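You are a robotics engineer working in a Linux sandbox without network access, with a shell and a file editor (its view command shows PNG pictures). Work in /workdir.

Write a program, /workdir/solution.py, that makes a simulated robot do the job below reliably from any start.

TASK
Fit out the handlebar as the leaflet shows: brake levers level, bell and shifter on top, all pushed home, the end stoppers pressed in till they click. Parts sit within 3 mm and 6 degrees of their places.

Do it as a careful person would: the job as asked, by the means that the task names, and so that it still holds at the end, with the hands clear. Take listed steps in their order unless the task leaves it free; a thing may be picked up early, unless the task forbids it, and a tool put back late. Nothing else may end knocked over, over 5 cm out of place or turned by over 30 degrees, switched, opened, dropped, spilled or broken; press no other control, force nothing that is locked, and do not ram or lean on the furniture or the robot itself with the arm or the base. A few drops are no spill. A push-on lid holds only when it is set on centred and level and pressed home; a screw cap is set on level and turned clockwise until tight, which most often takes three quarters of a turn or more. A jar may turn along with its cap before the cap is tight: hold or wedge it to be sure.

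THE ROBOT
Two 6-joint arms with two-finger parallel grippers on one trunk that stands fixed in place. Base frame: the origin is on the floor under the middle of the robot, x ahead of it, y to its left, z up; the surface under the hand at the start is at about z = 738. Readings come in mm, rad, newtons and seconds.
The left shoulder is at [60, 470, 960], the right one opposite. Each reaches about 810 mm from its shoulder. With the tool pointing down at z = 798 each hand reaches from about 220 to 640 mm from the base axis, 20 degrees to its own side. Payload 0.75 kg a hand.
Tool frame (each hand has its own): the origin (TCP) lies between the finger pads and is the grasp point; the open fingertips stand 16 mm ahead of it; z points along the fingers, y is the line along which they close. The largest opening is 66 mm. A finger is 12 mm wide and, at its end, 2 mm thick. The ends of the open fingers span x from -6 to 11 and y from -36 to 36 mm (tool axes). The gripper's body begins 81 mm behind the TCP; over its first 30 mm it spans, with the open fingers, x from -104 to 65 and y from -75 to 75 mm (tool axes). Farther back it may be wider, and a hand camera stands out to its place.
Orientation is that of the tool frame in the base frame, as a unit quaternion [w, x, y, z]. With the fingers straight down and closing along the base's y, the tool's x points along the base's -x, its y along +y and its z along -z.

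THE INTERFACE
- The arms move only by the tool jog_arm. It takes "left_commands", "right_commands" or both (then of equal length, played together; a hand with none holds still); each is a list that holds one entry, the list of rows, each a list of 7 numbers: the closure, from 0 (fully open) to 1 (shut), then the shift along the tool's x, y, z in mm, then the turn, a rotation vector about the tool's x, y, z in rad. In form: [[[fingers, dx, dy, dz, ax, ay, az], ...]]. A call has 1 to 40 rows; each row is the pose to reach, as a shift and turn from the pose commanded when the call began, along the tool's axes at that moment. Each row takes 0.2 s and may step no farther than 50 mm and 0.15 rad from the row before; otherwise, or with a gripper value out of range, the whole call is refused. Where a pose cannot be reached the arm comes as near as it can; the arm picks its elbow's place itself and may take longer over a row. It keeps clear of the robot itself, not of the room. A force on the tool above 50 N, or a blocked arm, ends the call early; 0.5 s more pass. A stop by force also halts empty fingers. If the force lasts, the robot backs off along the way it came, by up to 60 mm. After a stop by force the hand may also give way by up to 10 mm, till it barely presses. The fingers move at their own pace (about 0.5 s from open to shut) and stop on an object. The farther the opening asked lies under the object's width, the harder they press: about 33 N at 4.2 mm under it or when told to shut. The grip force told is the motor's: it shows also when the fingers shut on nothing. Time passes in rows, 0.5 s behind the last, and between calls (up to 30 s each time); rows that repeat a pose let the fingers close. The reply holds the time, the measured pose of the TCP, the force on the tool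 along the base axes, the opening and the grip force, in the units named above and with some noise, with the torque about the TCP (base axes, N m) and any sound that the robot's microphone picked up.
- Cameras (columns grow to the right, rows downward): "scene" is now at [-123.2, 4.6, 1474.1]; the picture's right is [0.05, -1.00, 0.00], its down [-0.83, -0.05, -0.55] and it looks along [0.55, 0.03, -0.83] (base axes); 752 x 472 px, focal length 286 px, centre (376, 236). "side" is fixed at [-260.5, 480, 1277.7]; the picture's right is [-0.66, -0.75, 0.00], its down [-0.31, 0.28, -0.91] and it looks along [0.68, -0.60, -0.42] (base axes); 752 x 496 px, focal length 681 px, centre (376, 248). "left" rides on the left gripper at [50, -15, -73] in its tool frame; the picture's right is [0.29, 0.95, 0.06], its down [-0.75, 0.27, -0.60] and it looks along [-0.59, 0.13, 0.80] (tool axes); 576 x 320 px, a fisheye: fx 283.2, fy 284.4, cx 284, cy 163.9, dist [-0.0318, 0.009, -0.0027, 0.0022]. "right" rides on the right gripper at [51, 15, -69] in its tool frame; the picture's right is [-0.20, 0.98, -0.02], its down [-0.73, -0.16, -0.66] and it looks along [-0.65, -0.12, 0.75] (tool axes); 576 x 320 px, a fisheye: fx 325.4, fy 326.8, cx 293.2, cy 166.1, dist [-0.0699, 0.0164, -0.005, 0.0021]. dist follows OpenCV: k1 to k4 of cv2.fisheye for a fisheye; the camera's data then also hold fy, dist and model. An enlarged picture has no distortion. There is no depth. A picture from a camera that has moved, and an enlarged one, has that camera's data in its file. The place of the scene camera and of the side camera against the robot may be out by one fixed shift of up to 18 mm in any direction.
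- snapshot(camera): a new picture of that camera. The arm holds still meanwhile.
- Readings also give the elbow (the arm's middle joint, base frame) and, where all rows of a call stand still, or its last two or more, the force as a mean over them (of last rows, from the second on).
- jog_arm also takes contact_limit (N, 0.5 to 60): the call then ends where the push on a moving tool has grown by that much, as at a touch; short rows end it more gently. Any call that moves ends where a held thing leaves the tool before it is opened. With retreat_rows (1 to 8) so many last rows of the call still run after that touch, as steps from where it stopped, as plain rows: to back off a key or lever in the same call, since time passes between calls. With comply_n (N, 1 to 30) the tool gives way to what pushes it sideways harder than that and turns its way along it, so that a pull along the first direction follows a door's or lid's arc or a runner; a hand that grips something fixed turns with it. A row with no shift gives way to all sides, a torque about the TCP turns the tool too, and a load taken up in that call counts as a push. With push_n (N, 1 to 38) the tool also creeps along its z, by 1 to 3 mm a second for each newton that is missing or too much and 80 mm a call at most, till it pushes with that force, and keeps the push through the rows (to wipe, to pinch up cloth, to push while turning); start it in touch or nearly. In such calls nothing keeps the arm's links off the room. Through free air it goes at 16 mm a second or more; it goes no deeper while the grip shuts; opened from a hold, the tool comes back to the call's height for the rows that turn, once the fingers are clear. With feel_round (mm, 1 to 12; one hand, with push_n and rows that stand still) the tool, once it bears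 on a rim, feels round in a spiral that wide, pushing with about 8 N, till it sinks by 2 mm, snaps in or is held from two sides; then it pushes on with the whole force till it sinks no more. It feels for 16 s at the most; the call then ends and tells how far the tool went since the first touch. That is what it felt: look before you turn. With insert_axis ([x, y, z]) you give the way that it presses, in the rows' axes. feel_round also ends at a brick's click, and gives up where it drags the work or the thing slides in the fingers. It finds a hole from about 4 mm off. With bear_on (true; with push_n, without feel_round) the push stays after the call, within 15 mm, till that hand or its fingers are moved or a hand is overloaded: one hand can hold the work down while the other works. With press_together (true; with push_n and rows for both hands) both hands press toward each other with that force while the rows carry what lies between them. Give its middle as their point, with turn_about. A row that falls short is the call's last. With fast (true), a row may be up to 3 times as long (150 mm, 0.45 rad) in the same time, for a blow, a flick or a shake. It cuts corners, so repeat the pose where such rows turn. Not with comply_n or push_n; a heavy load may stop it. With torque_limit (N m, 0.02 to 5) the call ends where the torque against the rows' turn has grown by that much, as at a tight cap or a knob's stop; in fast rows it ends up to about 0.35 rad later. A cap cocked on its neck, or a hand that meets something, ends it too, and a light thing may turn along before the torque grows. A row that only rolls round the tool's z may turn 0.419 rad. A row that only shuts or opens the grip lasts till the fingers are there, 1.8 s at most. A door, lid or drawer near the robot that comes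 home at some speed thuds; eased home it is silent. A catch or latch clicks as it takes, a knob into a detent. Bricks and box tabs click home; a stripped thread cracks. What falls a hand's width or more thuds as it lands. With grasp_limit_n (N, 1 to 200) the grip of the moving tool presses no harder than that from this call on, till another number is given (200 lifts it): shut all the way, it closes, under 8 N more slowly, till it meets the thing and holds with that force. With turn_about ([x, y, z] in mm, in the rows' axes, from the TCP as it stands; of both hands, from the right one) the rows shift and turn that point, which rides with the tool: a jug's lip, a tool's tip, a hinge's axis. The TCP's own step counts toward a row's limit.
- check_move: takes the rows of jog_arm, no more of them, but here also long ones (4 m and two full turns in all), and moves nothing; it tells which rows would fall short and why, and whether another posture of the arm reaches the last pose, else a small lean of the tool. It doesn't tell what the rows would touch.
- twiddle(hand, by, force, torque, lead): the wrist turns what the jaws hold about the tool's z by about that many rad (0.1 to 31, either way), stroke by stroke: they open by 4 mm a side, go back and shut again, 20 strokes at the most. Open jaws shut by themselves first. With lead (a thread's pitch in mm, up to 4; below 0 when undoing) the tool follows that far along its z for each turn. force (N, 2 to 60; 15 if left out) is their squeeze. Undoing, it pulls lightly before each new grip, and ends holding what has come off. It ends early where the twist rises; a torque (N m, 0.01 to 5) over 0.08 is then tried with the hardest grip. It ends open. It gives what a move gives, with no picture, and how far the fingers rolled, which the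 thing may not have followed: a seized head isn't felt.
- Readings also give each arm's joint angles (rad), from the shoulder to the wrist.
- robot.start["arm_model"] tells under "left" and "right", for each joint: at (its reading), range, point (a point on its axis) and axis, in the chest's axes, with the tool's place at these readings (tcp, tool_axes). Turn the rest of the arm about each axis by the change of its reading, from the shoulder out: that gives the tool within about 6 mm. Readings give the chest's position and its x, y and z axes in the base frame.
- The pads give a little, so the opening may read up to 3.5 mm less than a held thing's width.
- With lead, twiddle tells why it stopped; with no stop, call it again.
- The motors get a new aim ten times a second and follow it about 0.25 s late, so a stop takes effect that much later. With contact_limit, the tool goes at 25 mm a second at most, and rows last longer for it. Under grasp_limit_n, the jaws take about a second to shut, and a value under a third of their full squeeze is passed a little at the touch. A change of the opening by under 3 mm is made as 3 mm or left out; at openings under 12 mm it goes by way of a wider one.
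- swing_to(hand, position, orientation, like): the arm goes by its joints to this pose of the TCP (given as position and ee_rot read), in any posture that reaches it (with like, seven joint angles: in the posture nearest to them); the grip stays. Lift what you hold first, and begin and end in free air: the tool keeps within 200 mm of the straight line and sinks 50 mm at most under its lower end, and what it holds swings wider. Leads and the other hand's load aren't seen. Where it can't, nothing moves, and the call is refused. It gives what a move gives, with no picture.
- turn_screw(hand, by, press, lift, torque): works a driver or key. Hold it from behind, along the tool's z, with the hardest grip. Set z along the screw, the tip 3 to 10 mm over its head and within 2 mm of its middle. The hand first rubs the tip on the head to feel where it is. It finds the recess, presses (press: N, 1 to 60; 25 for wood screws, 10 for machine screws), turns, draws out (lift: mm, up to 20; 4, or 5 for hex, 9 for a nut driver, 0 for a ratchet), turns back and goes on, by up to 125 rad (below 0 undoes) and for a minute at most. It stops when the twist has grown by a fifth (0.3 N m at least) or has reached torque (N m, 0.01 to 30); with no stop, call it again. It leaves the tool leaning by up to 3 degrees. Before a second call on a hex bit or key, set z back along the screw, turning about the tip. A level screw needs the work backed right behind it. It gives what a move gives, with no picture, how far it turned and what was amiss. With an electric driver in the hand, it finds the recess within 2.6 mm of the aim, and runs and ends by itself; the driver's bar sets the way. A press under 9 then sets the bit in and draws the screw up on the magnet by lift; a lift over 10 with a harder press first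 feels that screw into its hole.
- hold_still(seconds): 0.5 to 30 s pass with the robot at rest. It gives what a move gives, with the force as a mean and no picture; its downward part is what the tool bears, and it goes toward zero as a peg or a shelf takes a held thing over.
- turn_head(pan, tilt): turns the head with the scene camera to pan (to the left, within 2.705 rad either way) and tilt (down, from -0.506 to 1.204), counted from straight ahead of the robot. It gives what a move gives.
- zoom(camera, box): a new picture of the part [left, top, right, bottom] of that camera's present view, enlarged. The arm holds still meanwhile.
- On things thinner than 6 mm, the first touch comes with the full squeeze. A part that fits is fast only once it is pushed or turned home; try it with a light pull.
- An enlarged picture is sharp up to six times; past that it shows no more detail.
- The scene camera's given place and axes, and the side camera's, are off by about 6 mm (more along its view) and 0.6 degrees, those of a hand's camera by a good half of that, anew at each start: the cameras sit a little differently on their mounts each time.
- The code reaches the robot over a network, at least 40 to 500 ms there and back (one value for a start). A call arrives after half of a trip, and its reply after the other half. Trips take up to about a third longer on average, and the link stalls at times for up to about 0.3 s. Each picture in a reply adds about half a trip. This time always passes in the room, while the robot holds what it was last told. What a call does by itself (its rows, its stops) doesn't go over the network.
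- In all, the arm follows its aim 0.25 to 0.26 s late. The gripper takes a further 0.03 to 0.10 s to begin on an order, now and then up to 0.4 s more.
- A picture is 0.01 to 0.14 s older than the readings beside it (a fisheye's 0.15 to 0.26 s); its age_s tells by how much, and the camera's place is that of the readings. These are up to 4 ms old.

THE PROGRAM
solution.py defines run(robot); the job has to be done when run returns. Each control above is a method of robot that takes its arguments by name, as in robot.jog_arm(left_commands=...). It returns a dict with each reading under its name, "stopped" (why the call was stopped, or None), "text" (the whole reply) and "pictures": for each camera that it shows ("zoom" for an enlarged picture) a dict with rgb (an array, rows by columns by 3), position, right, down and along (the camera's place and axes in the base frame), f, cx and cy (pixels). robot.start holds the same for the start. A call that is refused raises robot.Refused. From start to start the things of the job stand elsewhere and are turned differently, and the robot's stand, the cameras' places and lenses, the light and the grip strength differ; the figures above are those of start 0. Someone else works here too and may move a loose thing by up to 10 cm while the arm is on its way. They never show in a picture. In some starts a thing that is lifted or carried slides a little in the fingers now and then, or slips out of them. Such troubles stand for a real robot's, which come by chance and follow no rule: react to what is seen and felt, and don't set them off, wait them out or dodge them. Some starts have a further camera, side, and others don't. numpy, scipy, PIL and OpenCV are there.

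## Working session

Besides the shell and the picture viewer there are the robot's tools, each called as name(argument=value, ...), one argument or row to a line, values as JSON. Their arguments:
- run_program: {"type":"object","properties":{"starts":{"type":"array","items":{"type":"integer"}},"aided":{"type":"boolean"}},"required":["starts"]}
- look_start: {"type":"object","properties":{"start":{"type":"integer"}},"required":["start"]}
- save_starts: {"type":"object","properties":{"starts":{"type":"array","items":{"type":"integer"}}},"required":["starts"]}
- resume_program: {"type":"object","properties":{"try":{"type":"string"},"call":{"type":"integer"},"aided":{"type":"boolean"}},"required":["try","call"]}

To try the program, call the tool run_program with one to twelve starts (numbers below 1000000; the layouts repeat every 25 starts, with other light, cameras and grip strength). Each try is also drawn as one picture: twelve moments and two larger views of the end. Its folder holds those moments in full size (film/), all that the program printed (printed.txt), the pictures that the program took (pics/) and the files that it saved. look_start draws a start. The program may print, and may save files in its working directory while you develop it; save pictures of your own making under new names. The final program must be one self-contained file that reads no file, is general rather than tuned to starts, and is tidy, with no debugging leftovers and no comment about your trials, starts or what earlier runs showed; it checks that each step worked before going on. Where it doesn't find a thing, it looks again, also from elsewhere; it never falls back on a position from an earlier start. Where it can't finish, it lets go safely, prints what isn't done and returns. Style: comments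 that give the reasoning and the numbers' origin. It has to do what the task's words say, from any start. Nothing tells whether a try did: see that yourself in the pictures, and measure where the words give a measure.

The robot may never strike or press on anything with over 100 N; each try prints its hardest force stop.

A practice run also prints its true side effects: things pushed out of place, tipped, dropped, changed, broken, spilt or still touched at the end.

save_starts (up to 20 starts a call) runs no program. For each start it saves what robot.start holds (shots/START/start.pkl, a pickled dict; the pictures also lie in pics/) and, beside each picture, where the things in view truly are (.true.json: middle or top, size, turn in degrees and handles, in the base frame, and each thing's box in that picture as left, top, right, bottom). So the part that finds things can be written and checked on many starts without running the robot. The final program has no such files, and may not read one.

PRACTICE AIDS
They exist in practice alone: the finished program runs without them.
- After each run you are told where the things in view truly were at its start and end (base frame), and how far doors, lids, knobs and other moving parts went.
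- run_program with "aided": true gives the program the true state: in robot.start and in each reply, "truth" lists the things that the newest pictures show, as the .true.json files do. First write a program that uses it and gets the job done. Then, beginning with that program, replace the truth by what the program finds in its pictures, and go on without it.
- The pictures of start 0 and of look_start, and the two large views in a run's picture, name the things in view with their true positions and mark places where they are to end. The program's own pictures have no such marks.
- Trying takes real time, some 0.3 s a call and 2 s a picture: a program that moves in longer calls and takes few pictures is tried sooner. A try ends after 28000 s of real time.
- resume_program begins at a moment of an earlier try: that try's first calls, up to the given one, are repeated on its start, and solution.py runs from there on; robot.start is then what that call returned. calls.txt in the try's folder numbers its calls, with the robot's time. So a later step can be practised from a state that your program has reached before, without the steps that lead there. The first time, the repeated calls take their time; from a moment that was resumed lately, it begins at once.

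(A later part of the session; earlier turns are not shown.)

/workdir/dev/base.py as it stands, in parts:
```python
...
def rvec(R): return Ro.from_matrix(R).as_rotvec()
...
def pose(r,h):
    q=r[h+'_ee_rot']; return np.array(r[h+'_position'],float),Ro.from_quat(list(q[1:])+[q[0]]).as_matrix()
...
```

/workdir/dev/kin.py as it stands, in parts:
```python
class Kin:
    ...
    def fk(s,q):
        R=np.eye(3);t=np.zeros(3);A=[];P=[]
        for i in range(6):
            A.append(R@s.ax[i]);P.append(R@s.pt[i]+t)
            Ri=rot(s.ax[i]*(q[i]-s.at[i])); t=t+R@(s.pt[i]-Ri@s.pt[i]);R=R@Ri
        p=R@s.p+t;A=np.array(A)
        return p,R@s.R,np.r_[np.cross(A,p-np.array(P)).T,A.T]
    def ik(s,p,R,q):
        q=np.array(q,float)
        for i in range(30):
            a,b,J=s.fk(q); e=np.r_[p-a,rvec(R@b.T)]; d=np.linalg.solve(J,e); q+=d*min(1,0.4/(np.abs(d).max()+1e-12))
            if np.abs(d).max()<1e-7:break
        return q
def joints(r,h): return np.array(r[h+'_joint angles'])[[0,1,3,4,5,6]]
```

```bash
cd /workdir && cat src/d_fit.py && cat dev/base.py dev/kin.py
```

```text
# ------------------------------------------------------- fitting to pictures

class View:
    """An enlarged, and so undistorted, picture with its colour gradients."""

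    def __init__(self, picture):
        self.rgb = picture['rgb']
        self.f = picture['f']
        self.centre = np.array([picture['cx'], picture['cy']]) - 0.5
        self.size = np.array(self.rgb.shape[1::-1])
        # The root evens out the contrast of edges in dark and in bright parts.
        tone = cv2.GaussianBlur(16 * np.sqrt(self.rgb.astype(np.float32) + 8), (0, 0), 0.9)
        self.slopes = [cv2.Sobel(tone, cv2.CV_32F, 1 - k, k, scale=1 / 8) for k in (0, 1)]

    def project(self, points):
        return self.centre + self.f * points[..., :2] / np.maximum(points[..., 2:], 1e-3)

    def shows(self, pixels, margin=3):
        return ((pixels > margin) & (pixels < self.size - 1 - margin)).all(-1)

    def contrast(self, pixels, normals):
        """Strength of an edge that runs square to each normal, at its row of pixels."""
        nu, nv = normals.T.astype(np.float32)[..., None, None]
        tangents = normals[:, None, ::-1] * [-1, 1]
        du, dv = (sum(cv2.remap(slope, (pixels + k * tangents).astype(np.float32), None, cv2.INTER_LINEAR)
                      for k in (-1.5, 0, 1.5)) / 3 for slope in self.slopes)
        return np.maximum(length(du * nu + dv * nv) - 1.5 * length(dv * nu - du * nv), 0)


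class Outline:
    """Evenly spaced points on those edges of a shape that a view should show."""

    def __init__(self, view, shape, pose, screens=(), spacing=5.0):
        self.view = view
        front = shape.facing(pose)[shape.sides]
        rim = front[:, 0] != front[:, 1]
        chosen = np.flatnonzero(rim | (shape.sharp & front[:, 0]))
        ends = apply(pose, shape.points)[shape.edges[chosen]]
        span = view.f * length(np.diff(unit(ends), axis=1)[:, 0]) / spacing
        total = np.cumsum(span)
        marks = np.arange(0.5, total[-1])
        index = np.searchsorted(total, marks)
        share = 1 - (total[index] - marks) / span[index]
        edge = chosen[index]
        first, second = shape.points[shape.edges[edge]].transpose(1, 0, 2)
        points = first + share[:, None] * (second - first)
        seen = apply(pose, points)
        keep = np.flatnonzero((seen[:, 2] > 10) & view.shows(view.project(seen)))
        keep = keep[~shape.hides(pose, seen[keep], 0.4)]
        for screen, place in screens:
            keep = keep[~screen.hides(place, seen[keep], 0.4)]
        self.edge, self.share, self.points = edge[keep], share[keep], points[keep]
        self.rim, self.owner = rim[self.edge], shape.owner[self.edge]
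        # The plane through the lens and an edge gives the edge's normal in the picture.
        plane = np.cross(seen[keep], (second - first)[keep] @ pose[:3, :3].T)
        outward = shape.normals[shape.sides[self.edge]].sum(1) @ pose[:3, :3].T
        self.normals = unit(plane[:, :2] * np.where(np.sum(plane * outward, 1) < 0, -1, 1)[:, None])
        self.pixels = view.project(seen[keep])
        self.weight = np.where(self.rim, 1.0, 0.5)

    def search(self, reach):
        """Notes, along each point's normal, the strongest few edges within reach pixels."""
        steps = np.arange(-reach - 1, reach + 2.0)
        strength = self.view.contrast(self.pixels[:, None] + steps[:, None] * self.normals[:, None],
                                      self.normals)
        before, here, after = strength[:, :-2], strength[:, 1:-1], strength[:, 2:]
        peak = np.where((here > before) & (here >= after), here, 0)
        place = steps[1:-1] + 0.5 * (after - before) / np.maximum(2 * here - before - after, 1e-6)
        best = np.argsort(-peak, axis=1)[:, :4]
        peak = np.take_along_axis(peak, best, 1)
        self.offsets = np.where(peak > 0, np.take_along_axis(place, best, 1), 1e3)
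        # Grain gives slopes of about 1; a real edge has several times that.
        self.belief = peak ** 2 / (peak ** 2 + 2.5 ** 2) * np.sqrt(peak / (peak[:, :1] + 1e-6))

    def match(self, pose, blur):
        """Each point's miss in pixels, the trust in it, and how a step of the pose moves it."""
        seen = apply(pose, self.points)
        moved = np.sum((self.view.project(seen) - self.pixels) * self.normals, 1)
        misses = self.offsets - moved[:, None]
        odds = self.belief * np.exp(-0.5 * np.minimum((misses / blur) ** 2, 60))
        miss = np.sum(odds * misses, 1) / (odds.sum(1) + 1e-12)
        pull = np.c_[self.normals, -np.sum(self.normals * seen[:, :2], 1) / seen[:, 2]]
        pull = (pull * (self.view.f / seen[:, 2:])) @ pose[:3, :3]
        return miss, odds.max(1), np.c_[pull, np.cross(self.points, pull)]


class Fit:
    """A fitted pose, the share of the outline that the pictures bear out, and how sure it is."""

    def __init__(self, pose, score=0.0, count=0, information=None):
        self.pose, self.score, self.count, self.information = pose, score, count, information


def slide_to_edges(view, shape, pose, screens, reach):
    """Turns the line of sight so that the whole outline, shifted up to reach pixels, fits best."""
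    outline = Outline(view, shape, pose, screens, 7.0)
    if len(outline.points) < 8:
        return pose
    some = slice(None, None, 1 + len(outline.points) // 300)
    steps = np.arange(-reach, reach + 1, 2.0)
    shifts = np.stack(np.meshgrid(steps, steps), -1).reshape(-1, 2)
    strength = view.contrast(outline.pixels[some, None] + shifts, outline.normals[some])
    votes = (outline.weight[some] @ (strength / (strength + 4))).reshape(len(steps), -1)
    best = shifts[np.argmax(cv2.GaussianBlur(votes, (0, 0), 1.0))]
    middle = outline.pixels.mean(0) - view.centre
    return turn(np.cross(unit(np.r_[middle, view.f]), unit(np.r_[middle + best, view.f]))) @ pose


def fit(views, shape, pose, spread, screens=(), blurs=(6, 3, 1.5, 1), prior=None, pivot=np.eye(4)):
    """Moves a shape (pose in the camera's frame) till its outline lies on the views' edges.

    spread is how far it may be off the prior, in mm and rad, along and about the axes of pivot,
    a frame on the shape. Edges attract from blur pixels away, less at each stage.
    """
    prior = pose if prior is None else prior
    stiffness = np.diag(1 / np.asarray(spread, float) ** 2)
    axes, origin = pivot[:3, :3], pivot[:3, 3]
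    to_shape = np.block([[axes, np.cross(origin, axes.T).T], [np.zeros((3, 3)), axes]])
    for blur in blurs:
        outlines = [Outline(view, shape, pose, screens) for view in views]
        outlines = [outline for outline in outlines if len(outline.points) > 3]
        if not outlines:
            return Fit(prior, information=stiffness)
        for outline in outlines:
            outline.search(int(2.5 * blur + 2))
        weight = np.concatenate([outline.weight for outline in outlines])
        for _ in range(8):
            miss, trust, slope = map(np.concatenate, zip(*(o.match(pose, blur) for o in outlines)))
            slope = slope @ to_shape
            # Neighbouring points err alike, so each counts for a quarter of a measurement.
            weighted = slope.T * (weight * trust / (trust + 0.2) / (2 * blur) ** 2)
            information = weighted @ slope + stiffness
            off = unstep(inv(prior @ pivot) @ pose @ pivot)
            pose = pose @ pivot @ step(np.linalg.solve(information, weighted @ miss - stiffness @ off)) @ inv(pivot)
    result = Fit(pose, np.sum(weight * trust) / weight.sum(), len(miss), information)
    result.outlines = outlines
    return result

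import numpy as np, pickle, os, time
from scipy.spatial.transform import Rotation as Ro
def rot(v): return Ro.from_rotvec(v).as_matrix()
def rvec(R): return Ro.from_matrix(R).as_rotvec()
class Rec:
    def __init__(s,robot):
        s.r=robot; s.start=robot.start; s.Refused=robot.Refused; s.log=[('start',{},robot.start,time.time())]; s.last=robot.start
    def __getattr__(s,n):
        f=getattr(s.r,n)
        def g(**k):
            r=f(**k); s.log.append((n,k,r,time.time()))
            if 'left_position' in r: s.last=r
            return r
        return g
    def save(s): pickle.dump(s.log,open('log.pkl','wb'))
def pose(r,h):
    q=r[h+'_ee_rot']; return np.array(r[h+'_position'],float),Ro.from_quat(list(q[1:])+[q[0]]).as_matrix()
class Arm:
    def __init__(s,rb,h):
        s.rb=rb;s.h=h;s.p,s.R=pose(rb.last,h);s.g=0
    def rows(s,ps,**k):
        rows=[[float(s.g)]+list(map(float,s.R.T@(p-s.p)))+list(map(float,rvec(s.R.T@R))) for p,R in ps]
        r=s.rb.jog_arm(**{s.h+'_commands':[rows]},**k); s.p,s.R=np.array(ps[-1][0],float),ps[-1][1]
        s.rb.log[-1][2]['cmd']=(s.h,s.p.copy(),s.R.copy())
        if r['stopped']: print('STOP',r['stopped'])
        return r
    def go(s,p,R=None,step=30,hold=0,**k):
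        p=np.array(p,float); R=s.R if R is None else R
        w=rvec(s.R.T@R); n=int(max(1,np.ceil(np.linalg.norm(p-s.p)/step),np.ceil(np.linalg.norm(w)/0.14)))
        return s.rows([(s.p+(p-s.p)*min(1,i/n),s.R@rot(w*min(1,i/n))) for i in range(1,n+1+hold)],**k)
    def show(s,t=''):
        r=s.rb.last;p,R=pose(r,s.h)
        print(t,'t',r['clock'],'p',p,'err',np.round(p-s.p,1),np.round(np.degrees(rvec(R@s.R.T)),2),'F',r[s.h+'_wrist_force'],'w',r[s.h+'_grip_width'],r[s.h+'_grasp_force'])
def down(xdir):
    x=np.array([np.cos(xdir),np.sin(xdir),0]);z=np.array([0,0,-1.]);return np.c_[x,np.cross(z,x),z]
def proj(c,p):
    d=np.array(p,float)-c['position']; x,y,z=d@c['right'],d@c['down'],d@c['along']
    if c.get('model')=='fisheye':
        r=np.hypot(x,y);t=np.arctan2(r,z);k=c['dist'];t=t*(1+k[0]*t**2+k[1]*t**4+k[2]*t**6+k[3]*t**8)
        return np.array([c['cx']+c['f']*t*x/r,c['cy']+c['fy']*t*y/r])
    return np.array([c['cx']+c['f']*x/z, c['cy']+c['f']*y/z])
def board(truth):
    b=[x for x in truth if x['name']=='handlebar board'][0]
    s=b['size'][0]/600;a=np.radians(b['yaw']+90)
    st=[x for x in truth if x['name']=='handlebar stand'][0]
    o=np.array(b['centre']);o[2]=st['foot_top_z'][0]
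    return (lambda *p: o+rot([0,0,a])@np.array(p,float)*s),a,s
def run(robot):
    rb=Rec(robot)
    try: main(rb)
    finally: rb.save()
class Kin:
    def __init__(s,m):
        k=[0,1,3,4,5,6]; s.at=np.array(m['at'])[k]; s.pt=np.array(m['point'])[k]+[0,0,960]; s.ax=np.array(m['axis'])[k]; s.ax/=np.linalg.norm(s.ax,axis=1)[:,None]
        s.p=np.array(m['tcp'])+[0,0,960]; s.R=Ro.from_matrix(np.array(m['tool_axes']).T).as_matrix()
    def fk(s,q):
        R=np.eye(3);t=np.zeros(3);A=[];P=[]
        for i in range(6):
            A.append(R@s.ax[i]);P.append(R@s.pt[i]+t)
            Ri=rot(s.ax[i]*(q[i]-s.at[i])); t=t+R@(s.pt[i]-Ri@s.pt[i]);R=R@Ri
        p=R@s.p+t;A=np.array(A)
        return p,R@s.R,np.r_[np.cross(A,p-np.array(P)).T,A.T]
    def ik(s,p,R,q):
        q=np.array(q,float)
        for i in range(30):
            a,b,J=s.fk(q); e=np.r_[p-a,rvec(R@b.T)]; d=np.linalg.solve(J,e); q+=d*min(1,0.4/(np.abs(d).max()+1e-12))
            if np.abs(d).max()<1e-7:break
        return q
def joints(r,h): return np.array(r[h+'_joint angles'])[[0,1,3,4,5,6]]
```

```bash
cd /workdir && cat dev/models.py dev/D.json dev/all.py dev/load.py dev/e3.py
```

```text
D=dict(
 bx=150.,by=300.,bt=12., px0=10.,px1=125.,py=100.,pz=10., 
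 postx=42.,postr=14.3,footr=21.,footz=22., headr=19.,headz0=101.,headz1=142.,capr=16.,capz=146.,
 barx=100.,barz=122.,barr=11.1,barl=210.,borer=9.,cham=1.,shy=68.,shr=13.5,tay=40.,tar=15.9,clr=21.,cly=22.,
 ro=15.,ri=11.5,rc=1.,lw=9.,
 nx1=46.,ny=7.5,nz=7.5,kx0=29.,kx1=51.,ky0=5.,ky1=21.,kz=8.,ax=35.,ay1=-17.,ay2=-26.,ar1=2.7,ar2=4.2,
 b0x=44.,b0y=18.,b1x=56.,b1y=35.,b2x=59.,b2y=82.,b3x=68.,b3y=103.,bw=3.5,bh=5.,
 bw2=7.,dr=22.,dz0=20.,dz1=27.,dr1=21.5,dz2=34.,dr2=17.,dz3=38.,dr3=9.,dz4=39.5,knr=3.,knz=41.,stx=-30.,sty=2.5,stz0=17.,stz1=21.,fx=10.,fy=6.,fz=-22.,
 sw=7.,sr=16.5,sz0=17.,sz1=31.,rx=-38.5,ry=5.5,rz0=20.,rz1=27.,
 cw=4.8,cro=15.,cri=11.5,crc=0.8,coc=0.4,
 gl=52.3,gro=15.1,gri=11.5,grc=0.8,
 tr=15.,tf=7.5,td=10.,tp=-16.,tpr=8.5,tpc=6.5,
)
for k in D: D[k]*=620/600
D.update(bx=155.,by=310.,px0=10.,px1=140.,py=120.,pz=14.,postx=40.,postr=14.3,footr=22.,footz=29.5,headr=19.4,headz0=105.7,headz1=145.,capr=16.,capz=149.,barx=95.,barz=125.5,barr=11.1,barl=238.,shy=85.,shr=13.3,tay=44.,tar=15.9,clr=20.5,cly=22.,borer=9.1,
 f0a=-2.5,f0b=7.5,f0i=0.,f0o=1.5,f0z=16.,f1a=-16.,f1b=20.,f1i=4.,f1o=19.)
if os.path.exists('/workdir/dev/D.json'): D.update(json.load(open('/workdir/dev/D.json')))
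def saveD(): json.dump(D,open('/workdir/dev/D.json','w'))
def loft(secs,half): return capped([[(b,o+half,z),(a,o+half,z),(a,i+half,z),(b,i+half,z)] for z,a,b,i,o in secs])
def ring(w,ro,ri,c,oc=0):
    o=[(-w,ro),(w,ro)] if not oc else [(-w,ro-oc),(-w+oc,ro),(w-oc,ro),(w,ro-oc)]
    return lathe(np.zeros(3),Y,[(0,ri),(-w+c,ri),(-w,ri+c)]+o+[(w,ri+c),(w-c,ri),(0,ri)])
def skins(name,D):
    class N: pass
    d=N();d.__dict__=D;O=np.zeros(3)
    if name.startswith('tips'):
        f=[loft([(-26,d.f1a,d.f1b,d.f1i,d.f1o),(d.f0z,d.f0a,d.f0b,d.f0i,d.f0o)],float(name[4:])/2)[1:]];return f+mirrored(f)
    if name.startswith('roots'):
        f=[loft([(-81,-24,20,8,28),(-56,-29,26,6.5,27),(-44,-25,28,5.4,26),(-35,-21.5,26,4.6,25),(-30,-19.7,17.5,4.1,23),(-25,d.f1a,d.f1b,d.f1i-.3,d.f1o)],float(name[5:])/2)];return f+mirrored(f)
    if name=='stand':
        half=[(d.cly,d.tar),(d.tay,d.tar),(d.shy,d.shr),(d.shy,d.barr),(d.barl-90,d.barr),(d.barl-40,d.barr),(d.barl-d.cham,d.barr),(d.barl,d.barr-d.chamr),(d.barl,d.borer),(d.barl-90,d.borer)]
        b=np.array([d.barx,0,d.barz]);p=np.array([d.postx,0,0])
        return [block((-d.bx,-d.by,-.6),(d.bx,d.by,0),.25),block((d.px0,-d.py,0),(d.px1,d.py,d.pz),1.5),
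          lathe(p,Z,[(d.pz,d.footr),(d.footz,d.footr),(d.footz,d.postr),(d.headz0,d.postr),(d.headz0,d.headr),(d.headz1,d.headr),(d.headz1,d.capr),(d.capz,d.capr),(d.capz,0)]),
          rod(b,Y,-d.cly,d.cly,d.clr,40),block((d.postx+12,-14,d.barz-14),(d.barx-12,14,d.barz+14),3),lathe(b,Y,half),lathe(b,-Y,half)]
    if name=='leverL':
        return [ring(d.lw,d.ro,d.ri,d.rc),block((13.5,-d.ny,-d.nz),(d.nx1,d.ny,d.nz),2),block((d.kx0,d.ky0,-d.kz),(d.kx1,d.ky1,d.kz),3),
          lathe(X*d.ax,Y,[(d.ay2,0),(d.ay2,d.ar2),(d.ay1,d.ar2),(d.ay1,d.ar1),(-d.ny,d.ar1)],20),
          blade([(d.b0x,d.b0y),(d.b1x,d.b1y),(d.b2x,d.b2y),(d.b3x,d.b3y)],d.bw,d.bh)]
    if name=='leverR': return mirrored(skins('leverL',D))
    foot=block((-d.fx,-d.fy,d.fz),(d.fx,d.fy,-13.5),1)
    if name=='bell':
        return [ring(d.bw2,d.ro,d.ri,d.rc),foot,lathe(O,Z,[(d.dz0,0),(d.dz0,d.dr),(d.dz1,d.dr1),(d.dz2,d.dr2),(d.dz3,d.dr3),(d.dz4,d.knr),(d.knz,d.knr),(d.knz,0)]),block((d.stx,-d.sty,d.stz0),(-8,d.sty,d.stz1),1)]
    if name=='shifter':
        return [ring(d.sw,d.ro,d.ri,d.rc),foot,lathe(O,Z,[(d.sz0,0),(d.sz0,d.sr),(d.sz1-1.5,d.sr),(d.sz1-.45,d.sr-.45),(d.sz1,d.sr-1.5),(d.sz1,0)]),block((d.rx,-d.ry,d.rz0),(-12,d.ry,d.rz1),2.5)]
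    if name=='collar': return [ring(d.cw,d.cro,d.cri,d.crc,d.coc)]
    if name=='grip': 
        ribs=[(c+t,r) for c in np.linspace(-d.g1,d.g1,18) for t,r in((-1.9,d.gtr),(-d.gcw,d.gro),(d.gcw,d.gro),(1.9,d.gtr))]
        e=[(0,d.gri),(-d.gl,d.gri),(-d.gl,d.ger0),(-d.gl+2.2,d.ger)]
        return [lathe(O,Y,e+ribs+[(-t,r) for t,r in e[::-1]])]
    if name=='stopper':
        return [lathe(O,Y,[(d.tp,0),(d.tp,d.tpc),(-15,d.tpr),(-12.5,d.tpt),(-10,d.tpr),(-7.5,d.tpt),(-5,d.tpr),(-2.5,d.tpt),(0,d.tpt),(0,d.tr),(d.tf,d.tr),(d.td1,d.tr*.6),(d.td,0)])]
{"bx": 154.87432161736595, "by": 310.0, "bt": 12.400000000000002, "px0": 9.93600903882717, "px1": 140.13061841554457, "py": 119.71705456049452, "pz": 14.417300840970757, "postx": 40.146939540323416, "postr": 14.312416593478238, "footr": 22.059786166076456, "footz": 29.74342036538889, "headr": 19.392348084696717, "headz0": 105.76715180991633, "headz1": 145.01612345512828, "capr": 15.968700941211974, "capz": 149.21799062249409, "barx": 95.31267304744509, "barz": 125.80899295798564, "barr": 11.128569570468462, "barl": 238.45359073818375, "borer": 9.271506351743556, "cham": 1.363867412204193, "shy": 85.11680657696962, "shr": 13.249625535767954, "tay": 44.0, "tar": 15.933372723417502, "clr": 20.466155705098803, "cly": 21.951004837665188, "ro": 15.429417203315964, "ri": 11.438700544594145, "rc": 0.9695785693956774, "lw": 8.936183469150953, "nx1": 49.5372753370582, "ny": 8.517562940048803, "nz": 7.804237892585677, "kx0": 30.481228897949016, "kx1": 53.63018869143308, "ky0": 5.5841643633231035, "ky1": 21.6923007209937, "kz": 7.702248118177412, "ax": 41.02415568991998, "ay1": -20.8909899327355, "ay2": -30.08600860228675, "ar1": 3.0, "ar2": 4.945009782475542, "b0x": 44.037210845048996, "b0y": 18.6, "b1x": 60.175019249215794, "b1y": 33.88445102998392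, "b2x": 60.0097165629115, "b2y": 86.46199386493299, "b3x": 68.81282384611018, "b3y": 104.61987498210549, "bw": 2.4865744554444635, "bh": 6.0141936906786695, "bw2": 7.8509287916043675, "dr": 22.395927989699906, "dz0": 20.905071422004667, "dz1": 27.63829502318684, "dr1": 22.48599191009972, "dz2": 35.58320241847045, "dr2": 19.321798173658067, "dz3": 41.26515165646653, "dr3": 10.755774809673202, "dz4": 44.13863873374144, "knr": 3.029114718965612, "knz": 44.13752669282967, "stx": -31.01668869956845, "sty": 4.002562473526803, "stz0": 17.079226855142448, "stz1": 20.49193029577705, "fx": 11.04780297221888, "fy": 8.429329539777223, "fz": -22.733333333333334, "sw": 7.881570496391043, "sr": 16.97546022102699, "sz0": 19.086972320262365, "sz1": 33.90467815677504, "rx": -39.90661046580337, "ry": 5.893856105215173, "rz0": 23.292351297771717, "rz1": 30.83990396778951, "cw": 4.917960057270752, "cro": 15.453880283116938, "cri": 11.412655722739352, "crc": 0.9403127168763684, "coc": 0.008182981363611123, "gl": 54.14066978460105, "gro": 15.779453910789561, "gri": 11.612576152582935, "grc": 0.06935974569599773, "tr": 15.476802103209776, "tf": 7.051919675074494, "td": 9.35449899464732, "tp": -18.01751833783356, "tpr": 8.781899327137173, "tpc": 7.361161199510119, "f0a": -3.2022625101981195, "f0b": 7.0079671820411855, "f0i": 0.0, "f0o": 0.09291822808615037, "f0z": 16.0, "f1a": -17.80565866713062, "f1b": 14.927729227015128, "f1i": 3.9441545808603076, "f1o": 19.984914880050926, "g1": 49.052688482513844, "gtr": 14.949719712938068, "gcw": 0.6311723532252008, "ger0": 15.20286327857163, "ger": 15.732538258815188, "tpt": 8.45062904089397, "td1": 9.707430204072997, "chamr": 0.8159365351336122}import sys,json,glob,time,pickle
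for f in ['dev/base.py','dev/kin.py','dev/load.py','src/a_geom.py','src/b_mesh.py','src/d_fit.py','dev/models.py','dev/bundle.py']: exec(compile(open('/workdir/'+f).read(),f,'exec'))
np.set_printoptions(suppress=True,linewidth=200,precision=2)
def campose(p): return frame(p['position'],Rotation.from_matrix(np.c_[p['right'],p['down'],p['along']]).as_matrix())
def draw(view,items,gam=0.7,sc=1,screens=()):
    im=cv2.resize((255*(view.rgb/255.)**gam).astype(np.uint8),None,fx=sc,fy=sc,interpolation=cv2.INTER_CUBIC)
    for i,(sh,T) in enumerate(items):
        o=Outline(view,sh,T,[x for j,x in enumerate(items) if j!=i]+list(screens),5/sc)
        for p,r in zip(o.pixels,o.rim):
            u,v=np.round((p+.5)*sc-.5).astype(int); im[v:v+2,u:u+2]=(255,0,0) if r else (0,255,255)
    return im
def truthframe(truth):
    B,a,s=board(truth); return frame(B(0,0,0),rot([0,0,a])),s
def incam(p,Tb,s):
    T=inv(campose(p))@Tb; T[:3,3]/=s; return T
def unfish(p,f=300,n=700):
    K=np.array([[p['f'],0,p['cx']-.5],[0,p['fy'],p['cy']-.5],[0,0,1]]);K2=np.array([[f,0,n/2-.5],[0,f,170-.5],[0,0,1]])
    m=cv2.fisheye.initUndistortRectifyMap(K,np.array(p['dist']),np.eye(3),K2,(n,340),cv2.CV_32FC1)
    return dict(p,rgb=cv2.remap(p['rgb'],m[0],m[1],cv2.INTER_CUBIC),f=f,cx=n/2,cy=170)
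def toolpose(r,h): return frame(*pose(r,h))
def multi(vs,S,T,spread,sc=(),pivot=np.eye(4),n=12,reach=20,seed=0):
    rng=np.random.default_rng(seed);best=None
    for k in range(n):
        T1=T@pivot@step(rng.normal(size=6)*spread*(k>0))@inv(pivot)
        if reach:T1=slide_to_edges(vs[0],S,T1,sc,reach)
        f=fit(vs,S,T1,np.array(spread)*1.5,sc,prior=T,pivot=pivot)
        if best is None or f.score>best.score:best=f
    return best
def pics(path):
    L=pickle.load(open(path,'rb'));out=[];last=L[0][2]
    for i,(n,k,r,t) in enumerate(L):
        if 'left_position' in r:last=r
        if n=='zoom': out.append(dict(r['pictures']['zoom'],cam=k['camera'],i=i,state=last))
    return L,out
def sheet(ims,cols,out,scale=1,labels=None):
    import cv2
    ims=[cv2.resize(np.ascontiguousarray(i),None,fx=scale,fy=scale,interpolation=cv2.INTER_AREA if scale<1 else cv2.INTER_CUBIC) for i in ims]
    h=max(i.shape[0] for i in ims);w=max(i.shape[1] for i in ims);W=np.zeros((h*((len(ims)+cols-1)//cols),w*cols,3),np.uint8)
    for j,i in enumerate(ims):
        if labels: cv2.putText(i,str(labels[j]),(3,14),0,0.5,(255,0,255),1)
        W[h*(j//cols):h*(j//cols)+i.shape[0],w*(j%cols):w*(j%cols)+i.shape[1]]=i
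    cv2.imwrite(out,W[...,::-1])
np.set_printoptions(suppress=True,linewidth=200,precision=1)
def qest(K,r,h):
    q=joints(r,h);p,R=pose(r,h);a,b,J=K.fk(q);W=np.r_[[1/.15]*3,[1/.0007]*3]
    return q+np.linalg.lstsq(np.r_[J*W[:,None],np.eye(6)/.0006],np.r_[np.r_[p-a,rvec(R@b.T)]*W,np.zeros(6)],rcond=None)[0]
def main(rb):
    B,a,s=board(rb.start['truth']);s*=600/620
    Bk=lambda *p:B(*(np.array(p)*600/620))
    rng=np.random.default_rng(0)
    L=Arm(rb,'left');R=Arm(rb,'right')
    def swing(A,p,Rm):
        q=Ro.from_matrix(Rm).as_quat()
        r=rb.swing_to(hand=A.h,position=list(map(float,p)),orientation=[float(q[3])]+list(map(float,q[:3])));A.p=np.array(p);A.R=Rm;r['cmd']=(A.h,A.p.copy(),A.R.copy())
    for A,sg in((L,1),(R,-1)):
        swing(A,[350,sg*420,1080],down(sg*np.pi/2))
    rb.turn_head(pan=0,tilt=.87);rb.snapshot(camera='scene')
    rb.zoom(camera='scene',box=[196,123,556,349])
    for A,sg in((L,1),(R,-1)):
        K=Kin(rb.start['arm_model'][A.h])
        O=lambda ro,th,sp=0:rot([0,0,a])@rot([0,-np.radians(ro),0])@rot([-sg*np.radians(th),0,0])@down(sg*np.radians(90+sp))
        for p,o in[((20,300,250),(0,0)),((-100,260,100),(0,0)),((-120,120,90),(0,20)),((-60,170,100),(25,-18)),((-90,70,130),(25,0,90)),((-60,170,220),(25,0,60)),((80,260,170),(25,0,90)),((80,200,180),(25,0,90)),((80,280,140),(50,0)),((95,280,140),(25,20)),((95,320,140),(0,0)),((95,270,135),(0,0))]:
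            A.go(Bk(p[0],sg*p[1],p[2]),O(*o),hold=1)
            q=qest(K,rb.last,A.h);print(p,o,q*57.3,(K.ik(A.p,A.R,q)-q)*1000)
            rb.zoom(camera=A.h,box=[88,0,488,320]);rb.log[-1][2]['tag']='cal'
        up=np.array([3,7,13,5,-2,6])/1e3;dn=np.array([-4,-36,-6,-5,-12,-3])/1e3
        p0=Bk(95,sg*270,135)
        for k in range(14):
            q=qest(K,rb.last,A.h);tp=p0+rng.uniform(-3,3,3);qt=K.ik(tp,O(*rng.uniform(-1,1,3)),q);way=np.zeros(6);out=[]
            for it in range(3):
                c=K.ik(A.p,A.R,q);e=qt-q;w=np.sign(e)*(np.abs(e)>.0008)
                c=np.where(w==0,c,np.where(w==way,c+e,qt+np.where(w>0,up,dn)-w*.1*(up-dn)));way=np.where(w==0,way,w)
                A.go(*K.fk(c)[:2],hold=1);q1=qest(K,rb.last,A.h)
                up=np.where(q1-q>.001,c-q1,up);dn=np.where(q1-q<-.001,c-q1,dn);q=q1
                out.append(pose(rb.last,A.h)[0]-tp)
            print(*out,(qt-q)*1e3,up*1e3,dn*1e3)
            rb.zoom(camera=A.h,box=[128,10,448,320]);rb.log[-1][2]['tag']='fine'
        A.go([350,sg*420,1080],down(sg*np.pi/2))
```

View /workdir/start0/pics/000_side.png

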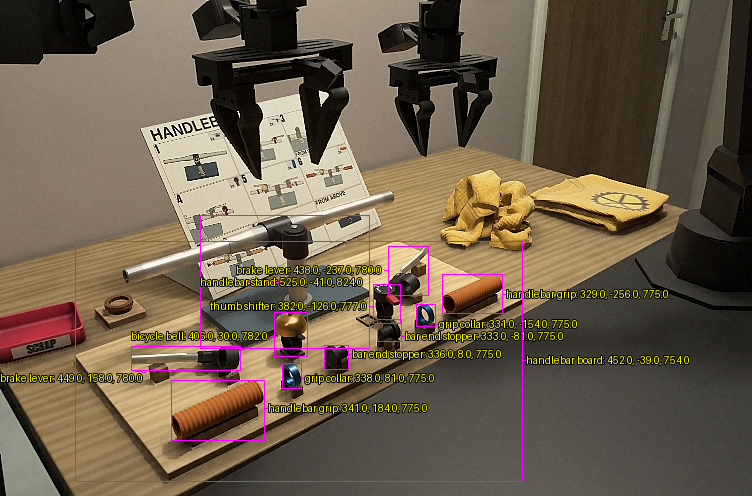

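View /workdir/start0/pics/000_scene.png

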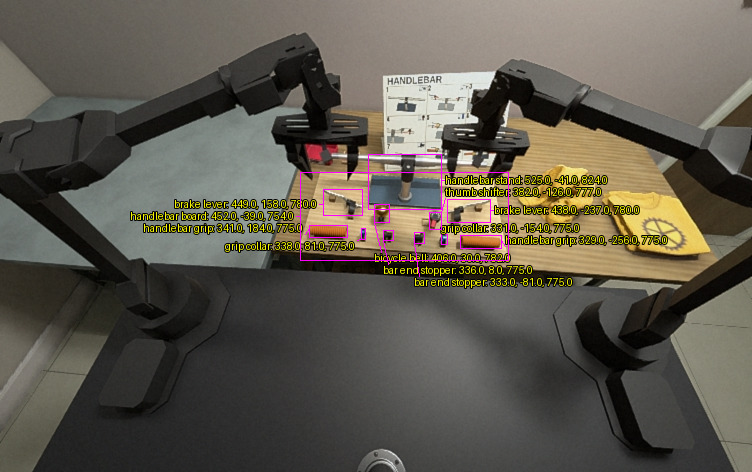

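```bash
cd /workdir && ls v shots/0 shots/0/pics runs/007_start9 && cat shots/0/pics/*scene*.true.json | head -c 5000; python -c "
import pickle
s=pickle.load(open('shots/0/start.pkl','rb'))
print(s.keys()); print(s['arm_model'])"
```

```text
runs/007_start9:
calls.txt
film
film.png
log.pkl
pics
printed.txt
solution.py

shots/0:
pics
start.pkl

shots/0/pics:
000_left.json
000_left.png
000_left.true.json
000_right.json
000_right.png
000_right.true.json
000_scene.json
000_scene.png
000_scene.true.json
000_side.json
000_side.png
000_side.true.json

v:
a.png
b.png
side0.png
side1.png
side2.png
{"time_s": 0.0, "things": [{"name": "grip collar", "centre": [338.0, 81.0, 775.0], "size": [30.0, 30.0, 10.0], "yaw": -2.0, "tilt": 90, "foot_top_z": [760.0, 790.0], "box": [361, 228, 365, 239]}, {"name": "handlebar grip", "centre": [341.0, 184.0, 775.0], "size": [31.0, 31.0, 106.0], "yaw": 178.0, "tilt": 90, "foot_top_z": [760.0, 790.0], "box": [309, 225, 347, 237]}, {"name": "grip collar", "centre": [331.0, -154.0, 775.0], "size": [30.0, 30.0, 10.0], "yaw": -2.0, "tilt": 90, "foot_top_z": [760.0, 790.0], "box": [441, 234, 447, 244]}, {"name": "handlebar grip", "centre": [329.0, -256.0, 775.0], "size": [31.0, 31.0, 106.0], "yaw": 178.0, "tilt": 90, "foot_top_z": [760.0, 790.0], "box": [460, 235, 501, 248]}, {"name": "brake lever", "centre": [449.0, 158.0, 780.0], "size": [86.0, 30.0, 132.0], "yaw": 3.0, "tilt": 72, "foot_top_z": [730.0, 830.0], "box": [323, 189, 362, 215]}, {"name": "bicycle bell", "centre": [406.0, 30.0, 782.0], "size": [52.0, 64.0, 44.0], "yaw": -2.0, "tilt": 90, "foot_top_z": [750.0, 814.0], "box": [374, 204, 389, 222]}, {"name": "bar end stopper", "centre": [336.0, 8.0, 775.0], "size": [30.0, 30.0, 26.0], "yaw": -2.0, "tilt": 90, "foot_top_z": [760.0, 790.0], "box":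 [383, 230, 393, 240]}, {"name": "brake lever", "centre": [438.0, -237.0, 780.0], "size": [86.0, 30.0, 132.0], "yaw": -6.0, "tilt": 72, "foot_top_z": [730.0, 830.0], "box": [447, 199, 490, 222]}, {"name": "thumb shifter", "centre": [382.0, -126.0, 777.0], "size": [56.0, 54.0, 33.0], "yaw": -14.0, "tilt": 90, "foot_top_z": [750.0, 804.0], "box": [429, 212, 441, 229]}, {"name": "bar end stopper", "centre": [333.0, -81.0, 775.0], "size": [30.0, 30.0, 26.0], "yaw": -1.0, "tilt": 90, "foot_top_z": [760.0, 790.0], "box": [414, 232, 424, 243]}, {"name": "handlebar stand", "centre": [525.0, -41.0, 824.0], "size": [235.0, 127.0, 149.0], "yaw": -92.0, "tilt": 0, "foot_top_z": [750.0, 899.0], "box": [368, 154, 441, 209]}, {"name": "handlebar board", "centre": [452.0, -39.0, 754.0], "size": [607.0, 303.0, 31.0], "yaw": -92.0, "tilt": 0, "foot_top_z": [738.0, 769.0], "box": [300, 172, 508, 260]}]}dict_keys(['stopped', 'text', 'clock', 'left_position', 'left_ee_rot', 'left_wrist_force', 'left_wrist_torque', 'left_grip_width', 'left_grasp_force', 'left_joint angles', 'left_elbow', 'right_position', 'right_ee_rot', 'right_wrist_force', 'right_wrist_torque', 'right_grip_width', 'right_grasp_force', 'right_joint angles', 'right_elbow', 'chest position', 'chest axes', 'head pan, tilt', 'pictures', 'arm_model'])
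{'left': {'at': [1.03882, 0.14504, 0.00017, 1.27671, 0.0007, 1.73102, 1.03865], 'range': [[-3.05433, 3.05433], [-1.81514, 1.22173], [0.0, 0.0], [0.03491, 3.10669], [-3.05433, 3.05433], [-1.8326, 2.19911], [-3.05433, 3.05433]], 'point': [[60.0, 470.0, -48.1], [60.0, 470.0, 0.0], [60.0, 470.0, 0.0], [111.9, 381.8, 288.2], [212.2, 211.4, 317.9], [262.4, 126.2, 332.8], [261.7, 127.2, 228.0]], 'axis': [[0.0, 0.0, -1.0], [0.8618, 0.5073, 0.0], [0.0, 0.0, 0.0], [0.8618, 0.5073, 0.0], [-0.5017, 0.8522, -0.1484], [0.8618, 0.5072, -0.0007], [0.0063, -0.0094, 0.9999]], 'slides': [False, False, False, False, False, False, False], 'tcp': [261.2, 128.1, 133.0], 'tool_axes': [[-1.0, -0.0006, 0.0055], [-0.0006, 1.0, 0.0094], [-0.0055, 0.0094, -0.9999]]}, 'right': {'at': [0.8793, 0.1501, 0.00017, 1.43955, -0.00035, 1.56591, 0.87738], 'range': [[-3.05433, 3.05433], [-1.81514, 1.22173], [0.0, 0.0], [0.03491, 3.10669], [-3.05433, 3.05433], [-1.8326, 2.19911], [-3.05433, 3.05433]], 'point': [[60.0, -470.0, -48.0], [60.0, -470.0, 0.0], [60.0, -470.0, 0.0], [126.2, -390.1, 287.7], [253.7, -236.0, 283.9], [317.4, -159.0, 282.0], [316.5, -160.2, 177.3]], 'axis': [[0.0, 0.0, 1.0], [-0.7703, 0.6377, 0.0], [0.0, 0.0, 0.0], [-0.7703, 0.6377, 0.0], [0.6375, 0.7702, -0.0189], [-0.7703, 0.6377, -0.0003], [-0.0087, -0.0111, -0.9999]], 'slides': [False, False, False, False, False, False, False], 'tcp': [315.8, -161.2, 82.3], 'tool_axes': [[-1.0, -0.0011, 0.0079], [-0.0011, 0.9999, -0.0111], [-0.0079, -0.0111, -0.9999]]}}
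```

```bash
cd /workdir && cat > /tmp/a1.py <<'E'
exec(open('/workdir/dev/all.py').read())
def qest(K,r,h):
    q=joints(r,h);p,R=pose(r,h);a,b,J=K.fk(q);W=np.r_[[1/.15]*3,[1/.0007]*3]
    return q+np.linalg.lstsq(np.r_[J*W[:,None],np.eye(6)/.0006],np.r_[np.r_[p-a,rvec(R@b.T)]*W,np.zeros(6)],rcond=None)[0]
np.set_printoptions(precision=1)
L=pickle.load(open('runs/007_start9/log.pkl','rb'))
print(L[5][2]['text'][:1500] if L[5][0]!='zoom' else L[6][2]['text'])
h='right';K=Kin(L[0][2]['arm_model'][h]);q0=None
for n,k,r,t in L:
    if 'cmd' in r and r['cmd'][0]==h:
        q=joints(r,h);c=K.ik(r['cmd'][1],r['cmd'][2],q);p,R,J=K.fk(q)
        J=J.copy();J[:3]/=1000
        tau=J.T@np.r_[r[h+'_wrist_force'],r[h+'_wrist_torque']]
        pp,RR=pose(r,h)
        print(np.round((c-q)*1e3),np.round((q-q0)*1e3) if q0 is not None else '',np.round(tau*10,1),pp-p,rvec(RR@R.T)*1e3);q0=q
print(r[h+'_joint angles'],r[h+'_ee_rot'],r[h+'_position'],r['chest position'],r['chest axes'])
E
python /tmp/a1.py
```

```text
clock: 8.6
left_position: [448.9, 320.7, 998.9]
left_ee_rot: [-0.007, 0.683, 0.731, -0.003]
left_wrist_force: [-10.5, 4.5, -3.8]
left_wrist_torque: [0.05, 0.23, -0.05]
left_grip_width: 65.9
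left_grasp_force: 0.0
left_joint angles: [0.367, 0.216, 0.0, 1.492, -0.002, 1.447, -1.136]
left_elbow: [174.9, 426.1, 1240.1]
right_position: [352.7, -418.9, 1071.8]
right_ee_rot: [-0.012, -0.706, 0.708, 0.008]
right_wrist_force: [7.7, 1.8, 3.2]
right_wrist_torque: [-0.02, 0.01, -0.04]
right_grip_width: 65.9
right_grasp_force: 0.1
right_joint angles: [0.173, -0.185, 0.0, 1.738, -0.002, 1.618, -1.396]
right_elbow: [62.9, -469.0, 1265.7]
left joints allow a turn about the tool's z of: [1.92, -4.189]
chest position: [-0.2, -0.1, 959.9]
chest axes: [[1.0, 0.0, 0.0], [0.0, 1.0, 0.0], [0.0, 0.0, 1.0]]
head pan, tilt: [-0.002, 0.867]
[ -5. -28.   0.   1.  -0.  -9.]  [  2.7  -0.3 -31.7   2.5 -17.9   0.3] [-0.3  0.3  0.2] [0.5 0.7 1.8]
[  1.  -6. -11.   1.   1.   1.] [ 250.  609. -555.    0.  -66.  176.] [-3.1 14.9 45.4 -0.8 28.7 -0.4] [-0.1  0.2  0.2] [ 1.7 -3.1 -0.1]
[  1. -34.   3.   2.  -4.  -1.] [ 204. -101.  715.   -1. -596.  206.] [ -1.1  -1.1 -31.   -0.4 -17.4  -0.2] [-0.4 -0.1  0. ] [-0.8  2.5  0.2]
[  1.  -3. -12.  11.  -7.  -9.] [ 169.   82.  -80.  380. -214.  -87.] [-0.   2.4 31.8 -3.9 20.3 -0.1] [0.1 0.6 0.1] [ 1.3 -2.4  2. ]
[  1.  -6. -10.  -5.   3.   7.] [ 163.  133. -208. -983.  340.  794.] [-14.8   4.5  34.3   5.   20.8   0.2] [-0.   0.1  0.3] [ 0.2  0.6 -0.3]
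[  3. -38.  -9.  -4.  -6.   1.] [ 104.    0.  -91.  154. -138. 1536.] [-3.5 22.9 17.1  3.4  5.6  0.5] [-0.2  0.3 -0.2] [-0.6  0.6  0.1]
[ -2. -38.  -5.   3.  10.  -5.] [-188. -290.  135.   80.   51. -792.] [  9.3   5.5 -33.1  -2.1 -27.2  -0.2] [-0.2  0.4  0.4] [ 2.7 -0.2  1.2]
[ -0.  -7. -10.  -3.  -3.   5.] [-353.  211. -196.  128. -131.  132.] [-0.6  7.4 38.9  1.4 24.  -0.9] [-0.4  0.3 -0.1] [-1.7  1.2  2.2]
[  4.  -5. -15.  -7.   0.   5.] [ 103.   87. -179.  -23.  115.   94.] [-8.9  9.6 39.8  2.5 25.7  0.6] [ 0.5 -0.   0.2] [-0.4 -0.4  0.7]
[ -3. -45.   1.  -1.  -4.  -4.] [  -69.  -118.   600. -1128.  -602.  -525.] [ 10.8  16.6 -21.9  -2.2  -9.1   0.8] [ 0.3 -0.1  0.2] [ 0.  -1.  -1.4]
[ -2.  -4. -18.   3.   9.  -4.] [ -226.    43.  -291.  1784.   251. -1789.] [10.4  7.6 38.6 -2.5 20.6 -0.5] [0.5 0.2 0.4] [-0.8 -1.3 -0.4]
[  3.  -8. -12.  -3.   2.   1.] [   9.  266. -573. -387.  780.  349.] [-2.8 17.7 45.5 -0.  31.7 -0. ] [0.3 0.1 0.2] [ 1.2 -1.7  2.3]
[  2.  -6. -15.  -1.   3.   2.] [  86.   75. -122.   -2.   48.   84.] [-2.2 22.9 50.6 -0.6 36.9 -0.3] [ 0.1  0.1 -0.1] [ 0.5 -0.1 -1.5]
[  2. -47.  -6.   1.  -2.   3.] [ 12.   0.   0. -24. -20.  24.] [ -4.6   4.6 -24.4  -0.9 -25.6   0.1] [-0.2  0.2 -0.2] [ 0.5 -0.4  0.3]
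[ -2. -53.  -7.   3.   1.  -4.] [-2. -9.  0.  7.  6. -1.] [ 6.8 28.3 11.9  2.3 -4.7  0.3] [-0.4  0.3 -0. ] [-1.4 -0.5  0.9]
[ -2. -51.  -7.   1.  -0.  -3.] [ 0. -9. -2. -2.  5. -2.] [  3.2   8.3 -19.    2.2 -22.5   0.3] [0.1 0.1 0.2] [ 0.9  0.2 -1.2]
[ -2.  -8. -11.   4.  -5.  -5.] [ -9.  23.   0.  28. -11.  -4.] [ 7.4 12.5 40.7  1.3 35.8 -0.1] [0.1 0.4 0.7] [ 0.  -2.   0.2]
[ -2. -48. -16.   3.   2.  -6.] [  0.  -7.   0.   3. -10.  -1.] [ -2.1   3.5 -20.2   0.2 -20.7   0.1] [0.5 0.2 0.6] [ 1.9 -1.6 -0.4]
[ -1. -50. -12.  -1.   1.  -7.] [-1.  0. -9.  0.  5.  0.] [ 0.7 30.8 15.9  0.6 -1.7  0.5] [0.2 0.2 0.6] [ 0.3 -0.8 -0.9]
[  3. -47.  -3.  -2.   2.  -2.] [  8. -16.  30. -15.  11. -18.] [  0.7 -10.2 -51.2   0.9 -45.7   0.4] [-0.   0.5 -0.5] [-1.8  1.7  0.9]
[  1. -46. -21.   2.   3.   3.] [ 4. -5. -3. -6.  0.  2.] [ 3.1 28.9 11.3  2.  -3.2 -0. ] [ 0.3  0.1 -0.4] [0.7 0.1 0.9]
[ -0.  -9. -17.  -0.   4.   5.] [ -4.   0. -14.   6.   1.   0.] [-1.4 13.6 31.1 -0.7 24.1 -0.5] [-0.2  0.4 -0.4] [-2.7 -0.2  0. ]
[ -2.  -0. -25.  -0.  10.   7.] [ -1.  21. -30.   0.  16.  17.] [-1.4 18.8 42.5 -1.5 32.4 -0.2] [0.2 0.2 0.2] [ 1.4 -2.3 -1.7]
[ -0.  -2. -23.  -0.   9.   5.] [ -2.  12. -11.   0.   9.   6.] [ 5.7 28.1 54.1  1.2 38.9 -0.4] [ 0.   0.3 -0.3] [-0.4 -0.2  0.7]
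[ -0. -44. -10.  -0.   3.  -4.] [ 0.  0.  7.  0. -2.  1.] [  2.  -16.2 -50.9   1.7 -41.6   0.3] [-0.1  0.3  0.1] [-1.3  0.9  1.7]
[ -2. -41. -18.   2.  10.  -4.] [ -2. -14.  16.  13.   9. -38.] [ 1.8 25.1 11.2 -0.5 -3.9 -0. ] [-0.3  0.1 -0.6] [-0.8  2.6  1. ]
[ -3. -41.  -6.   4.   1.  -6.] [  0.   0. -23.   0.   9.   0.] [  4.9 -18.4 -50.3   1.4 -40.3  -0.1] [ 0.2  0.2 -0.1] [-0.4  1.5  0.8]
[ -4. -41.  -0.   6.   0.  -8.] [ 0.  0.  0.  0. -6.  0.] [ -1.4 -20.9 -49.7  -0.7 -38.5   0. ] [-0.2 -0.3 -0.6] [-1.3  2.7  0.8]
[ -2.  -5. -13.   3.   4.  -3.] [ -7.  14. -10.   4.  11.  -7.] [ 2.6 -5.1 10.7 -0.3 14.8  0.1] [ 0.1  0.4 -0.1] [0.6 1.6 1.1]
[ -3. -12.  -5.   5.  -1.  -3.] [  0.   7. -14.   0.   8.   0.] [ 2.8 27.2 53.8 -0.3 39.9  0.3] [ 0.1  0.3 -0. ] [1.  0.7 1. ]
[ -2. -45.  -9.   4.  -4.  -1.] [-2.  0.  0.  2. -1. -2.] [ 3.4 15.4  0.5  1.4 -7.3  0. ] [-0.   0.6 -0. ] [ 0.2 -0.5  1.2]
[  3. -52.  -0.  -3.  -3.   4.] [  9. -16.  33. -21. -33.  20.] [ -1.7 -10.6 -49.3   0.4 -43.3  -0.3] [ 0.  -0.1 -0.1] [-0.5 -0.5  1.9]
[  4. -54.   4.  -3.  -4.   4.] [  2. -10.  12.  -4.   3.   1.] [ -9.8  -5.7 -47.3  -3.  -44.5  -0.1] [-0.2 -0.1 -0. ] [-0.5 -0.8 -1. ]
[  2. -50.  -2.   0.  -2.  -3.] [ 2. -7. 11. -3. -3.  2.] [ -2.3 -10.2 -50.3  -0.3 -43.8   0.1] [ 0.4 -0.1 -0.2] [1.1 0.9 0.1]
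[ -2.  -7. -10.   1.   1.  -1.] [-11.  16. -23.  19.   3.  -3.] [ 3.3 25.  52.2  0.2 38.4  0.6] [-0.2 -0.3 -0. ] [-0.9  0.1  0.2]
[-0. -7. -9. -0. -1.  1.] [-2. 10. -7. -2.  5. -2.] [ 6.2 22.  51.2  3.2 39.1 -0.2] [-0.5  0.6 -0.6] [-1.7  1.9  0. ]
[  2. -47.  -1.   2.  -3.  -1.] [ 2.  0.  0. -2.  0.  0.] [ -2.9  10.  -12.9  -0.5 -20.2  -0.2] [-0.5  0.2 -0.6] [ 0.1  2.8 -0.7]
[  1. -50.  -1.   9.  -4.   1.] [ 2. -2.  7.  0. -7.  2.] [ -5.8 -11.1 -52.5  -3.3 -46.4  -0.1] [-0.5  0.6 -0.6] [2.2 1.9 2.1]
[ -2. -51.  -3.   8.  -2.   2.] [ 0. -5.  4.  7. -5.  3.] [ -0.5 -14.  -50.8  -0.7 -43.6  -0.5] [-0.2  0.3  0.4] [ 2.1 -0.9  0.2]
[ -1. -10. -11.   1.   3.  -0.] [-2. -2.  0.  7. -2.  2.] [  2.9 -14.4 -13.    0.3  -4.2  -0.3] [-0.1  0.2 -0.8] [1.1 1.5 0.7]
[ -1. -49.  -1.   1.  -6.  -6.] [  0.   0.   0.  -8.   7. -14.] [ -4.6  15.4  -2.5  -0.9 -12.6   0.3] [-0.3  0.6 -0.7] [-0.2  0.9  1.4]
[ -2. -50.   1.   1.  -4.  -7.] [  0.  -3.   1.   0. -10.  -5.] [ -3.3 -15.8 -55.8  -0.2 -47.    0.1] [-0.2  0.3 -0.4] [-0.5  2.1  2.1]
[ -3. -46.  -6.   1.   1.  -6.] [ 0. -4.  9.  0. -5. -2.] [ -1.4 -14.4 -52.9   0.3 -44.4   0.2] [ 0.   0.4 -0.4] [-0.5  2.2  0.1]
[  4. -48.  -4.  -4.   1.   5.] [  9.   0.  18. -12. -14.  35.] [ -2.5 -12.  -52.4  -0.2 -44.7  -0.3] [ 0.5 -0.3 -0.2] [-0.7 -1.4  0.6]
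[  6. -52.  -3.  -6.  -5.   8.] [ 3. -1.  1. -2.  1.  3.] [-1.  28.8 16.2  0.1 -0.9 -0.4] [-0.4  0.5 -0.1] [ 0.1 -0.   0.3]
[  2. -52.  -3.   0.  -5.   6.] [ 4. -4.  0. -9.  0.  4.] [ -0.3  -2.3 -35.    0.5 -32.6  -0.1] [ 0.2 -0.4  0.2] [-0.5  0.1 -0.8]
[ -2. -49.  -2.   4.   0.  -4.] [-4. -9. 18.  0. -1. -9.] [  3.8  -3.1 -34.5   1.6 -33.8   0.5] [-0.2  0.9  0.3] [ 1.4 -0.2  1.2]
[ -4. -50.  -3.   4.   0.  -0.] [-1.  0.  3.  4.  0. -4.] [  0.3 -15.1 -53.2  -0.9 -43.2   0.3] [ 0.4 -0.7  0.4] [-1.  -1.8 -1.2]
[ -4. -51.  -7.   4.   0.   6.] [ 0.  0. -3.  0.  0.  4.] [ 4.5 32.  19.1  0.8  0.3 -0.6] [ 0.  -0.7 -0. ] [-0.8 -0.4 -1.5]
[ -2.  -4. -21.   3.  11.  -2.] [-11.  30. -73.  12.  52. -19.] [ 1.5 21.6 51.1 -0.3 39.9  0.1] [0.2 0.  0.5] [-1.3 -0.7 -0.9]
[ -2.  -5. -20.   2.  12.  -4.] [  0.   9. -16.  -2.  14.   0.] [ 2.  22.6 48.8  1.7 37.4 -0. ] [ 0.1 -0.1  0.2] [ 0.4 -0.7 -1.1]
[ -2.  -5. -10.   2.  10.  -6.] [0. 0. 7. 0. 3. 0.] [  0.4 -12.3  -3.    0.5   2.6   0.1] [ 0.  -0.1 -0. ] [-1.6  1.3 -1. ]
[  3. -52.  -0.  -1.  -5.   2.] [ 12.  -2.   2.  -3. -12.  29.] [ -3.4  -5.  -33.1  -0.7 -31.   -0.2] [-0.2  0.1  0.1] [-0.2 -0.4  0.1]
[  3. -57.   8.  -4. -10.   1.] [ 0. -3.  3.  0. -1. -5.] [-10.1 -17.6 -55.5  -3.9 -46.6   0.4] [0.  0.3 0.6] [-2.1 -0.9  0.8]
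[  1. -56.   9.  -0. -13.   3.] [ 2. -6.  7. -6. -2.  2.] [ -3.9 -18.  -54.1  -0.9 -44.8  -0. ] [ 0.2  0.  -0.4] [-1.2 -1.9  0.2]
[ -2. -30.   0.  -1.   9.  -0.] [ -265. -1003.   894.     9.   120.  -208.] [ -2.7  -3.4 -29.5  -2.7 -19.8   0. ] [0.1 0.3 0.8] [-0.  -1.3  0. ]
[0.173, -0.183, 0.0, 1.737, 0.0, 1.609, -1.4] [0.008, 0.708, -0.707, -0.006] [355.2, -418.2, 1071.9] [-0.2, -0.1, 959.9] [[1.0, 0.0, 0.0], [0.0, 1.0, 0.0], [0.0, 0.0, 1.0]]
```

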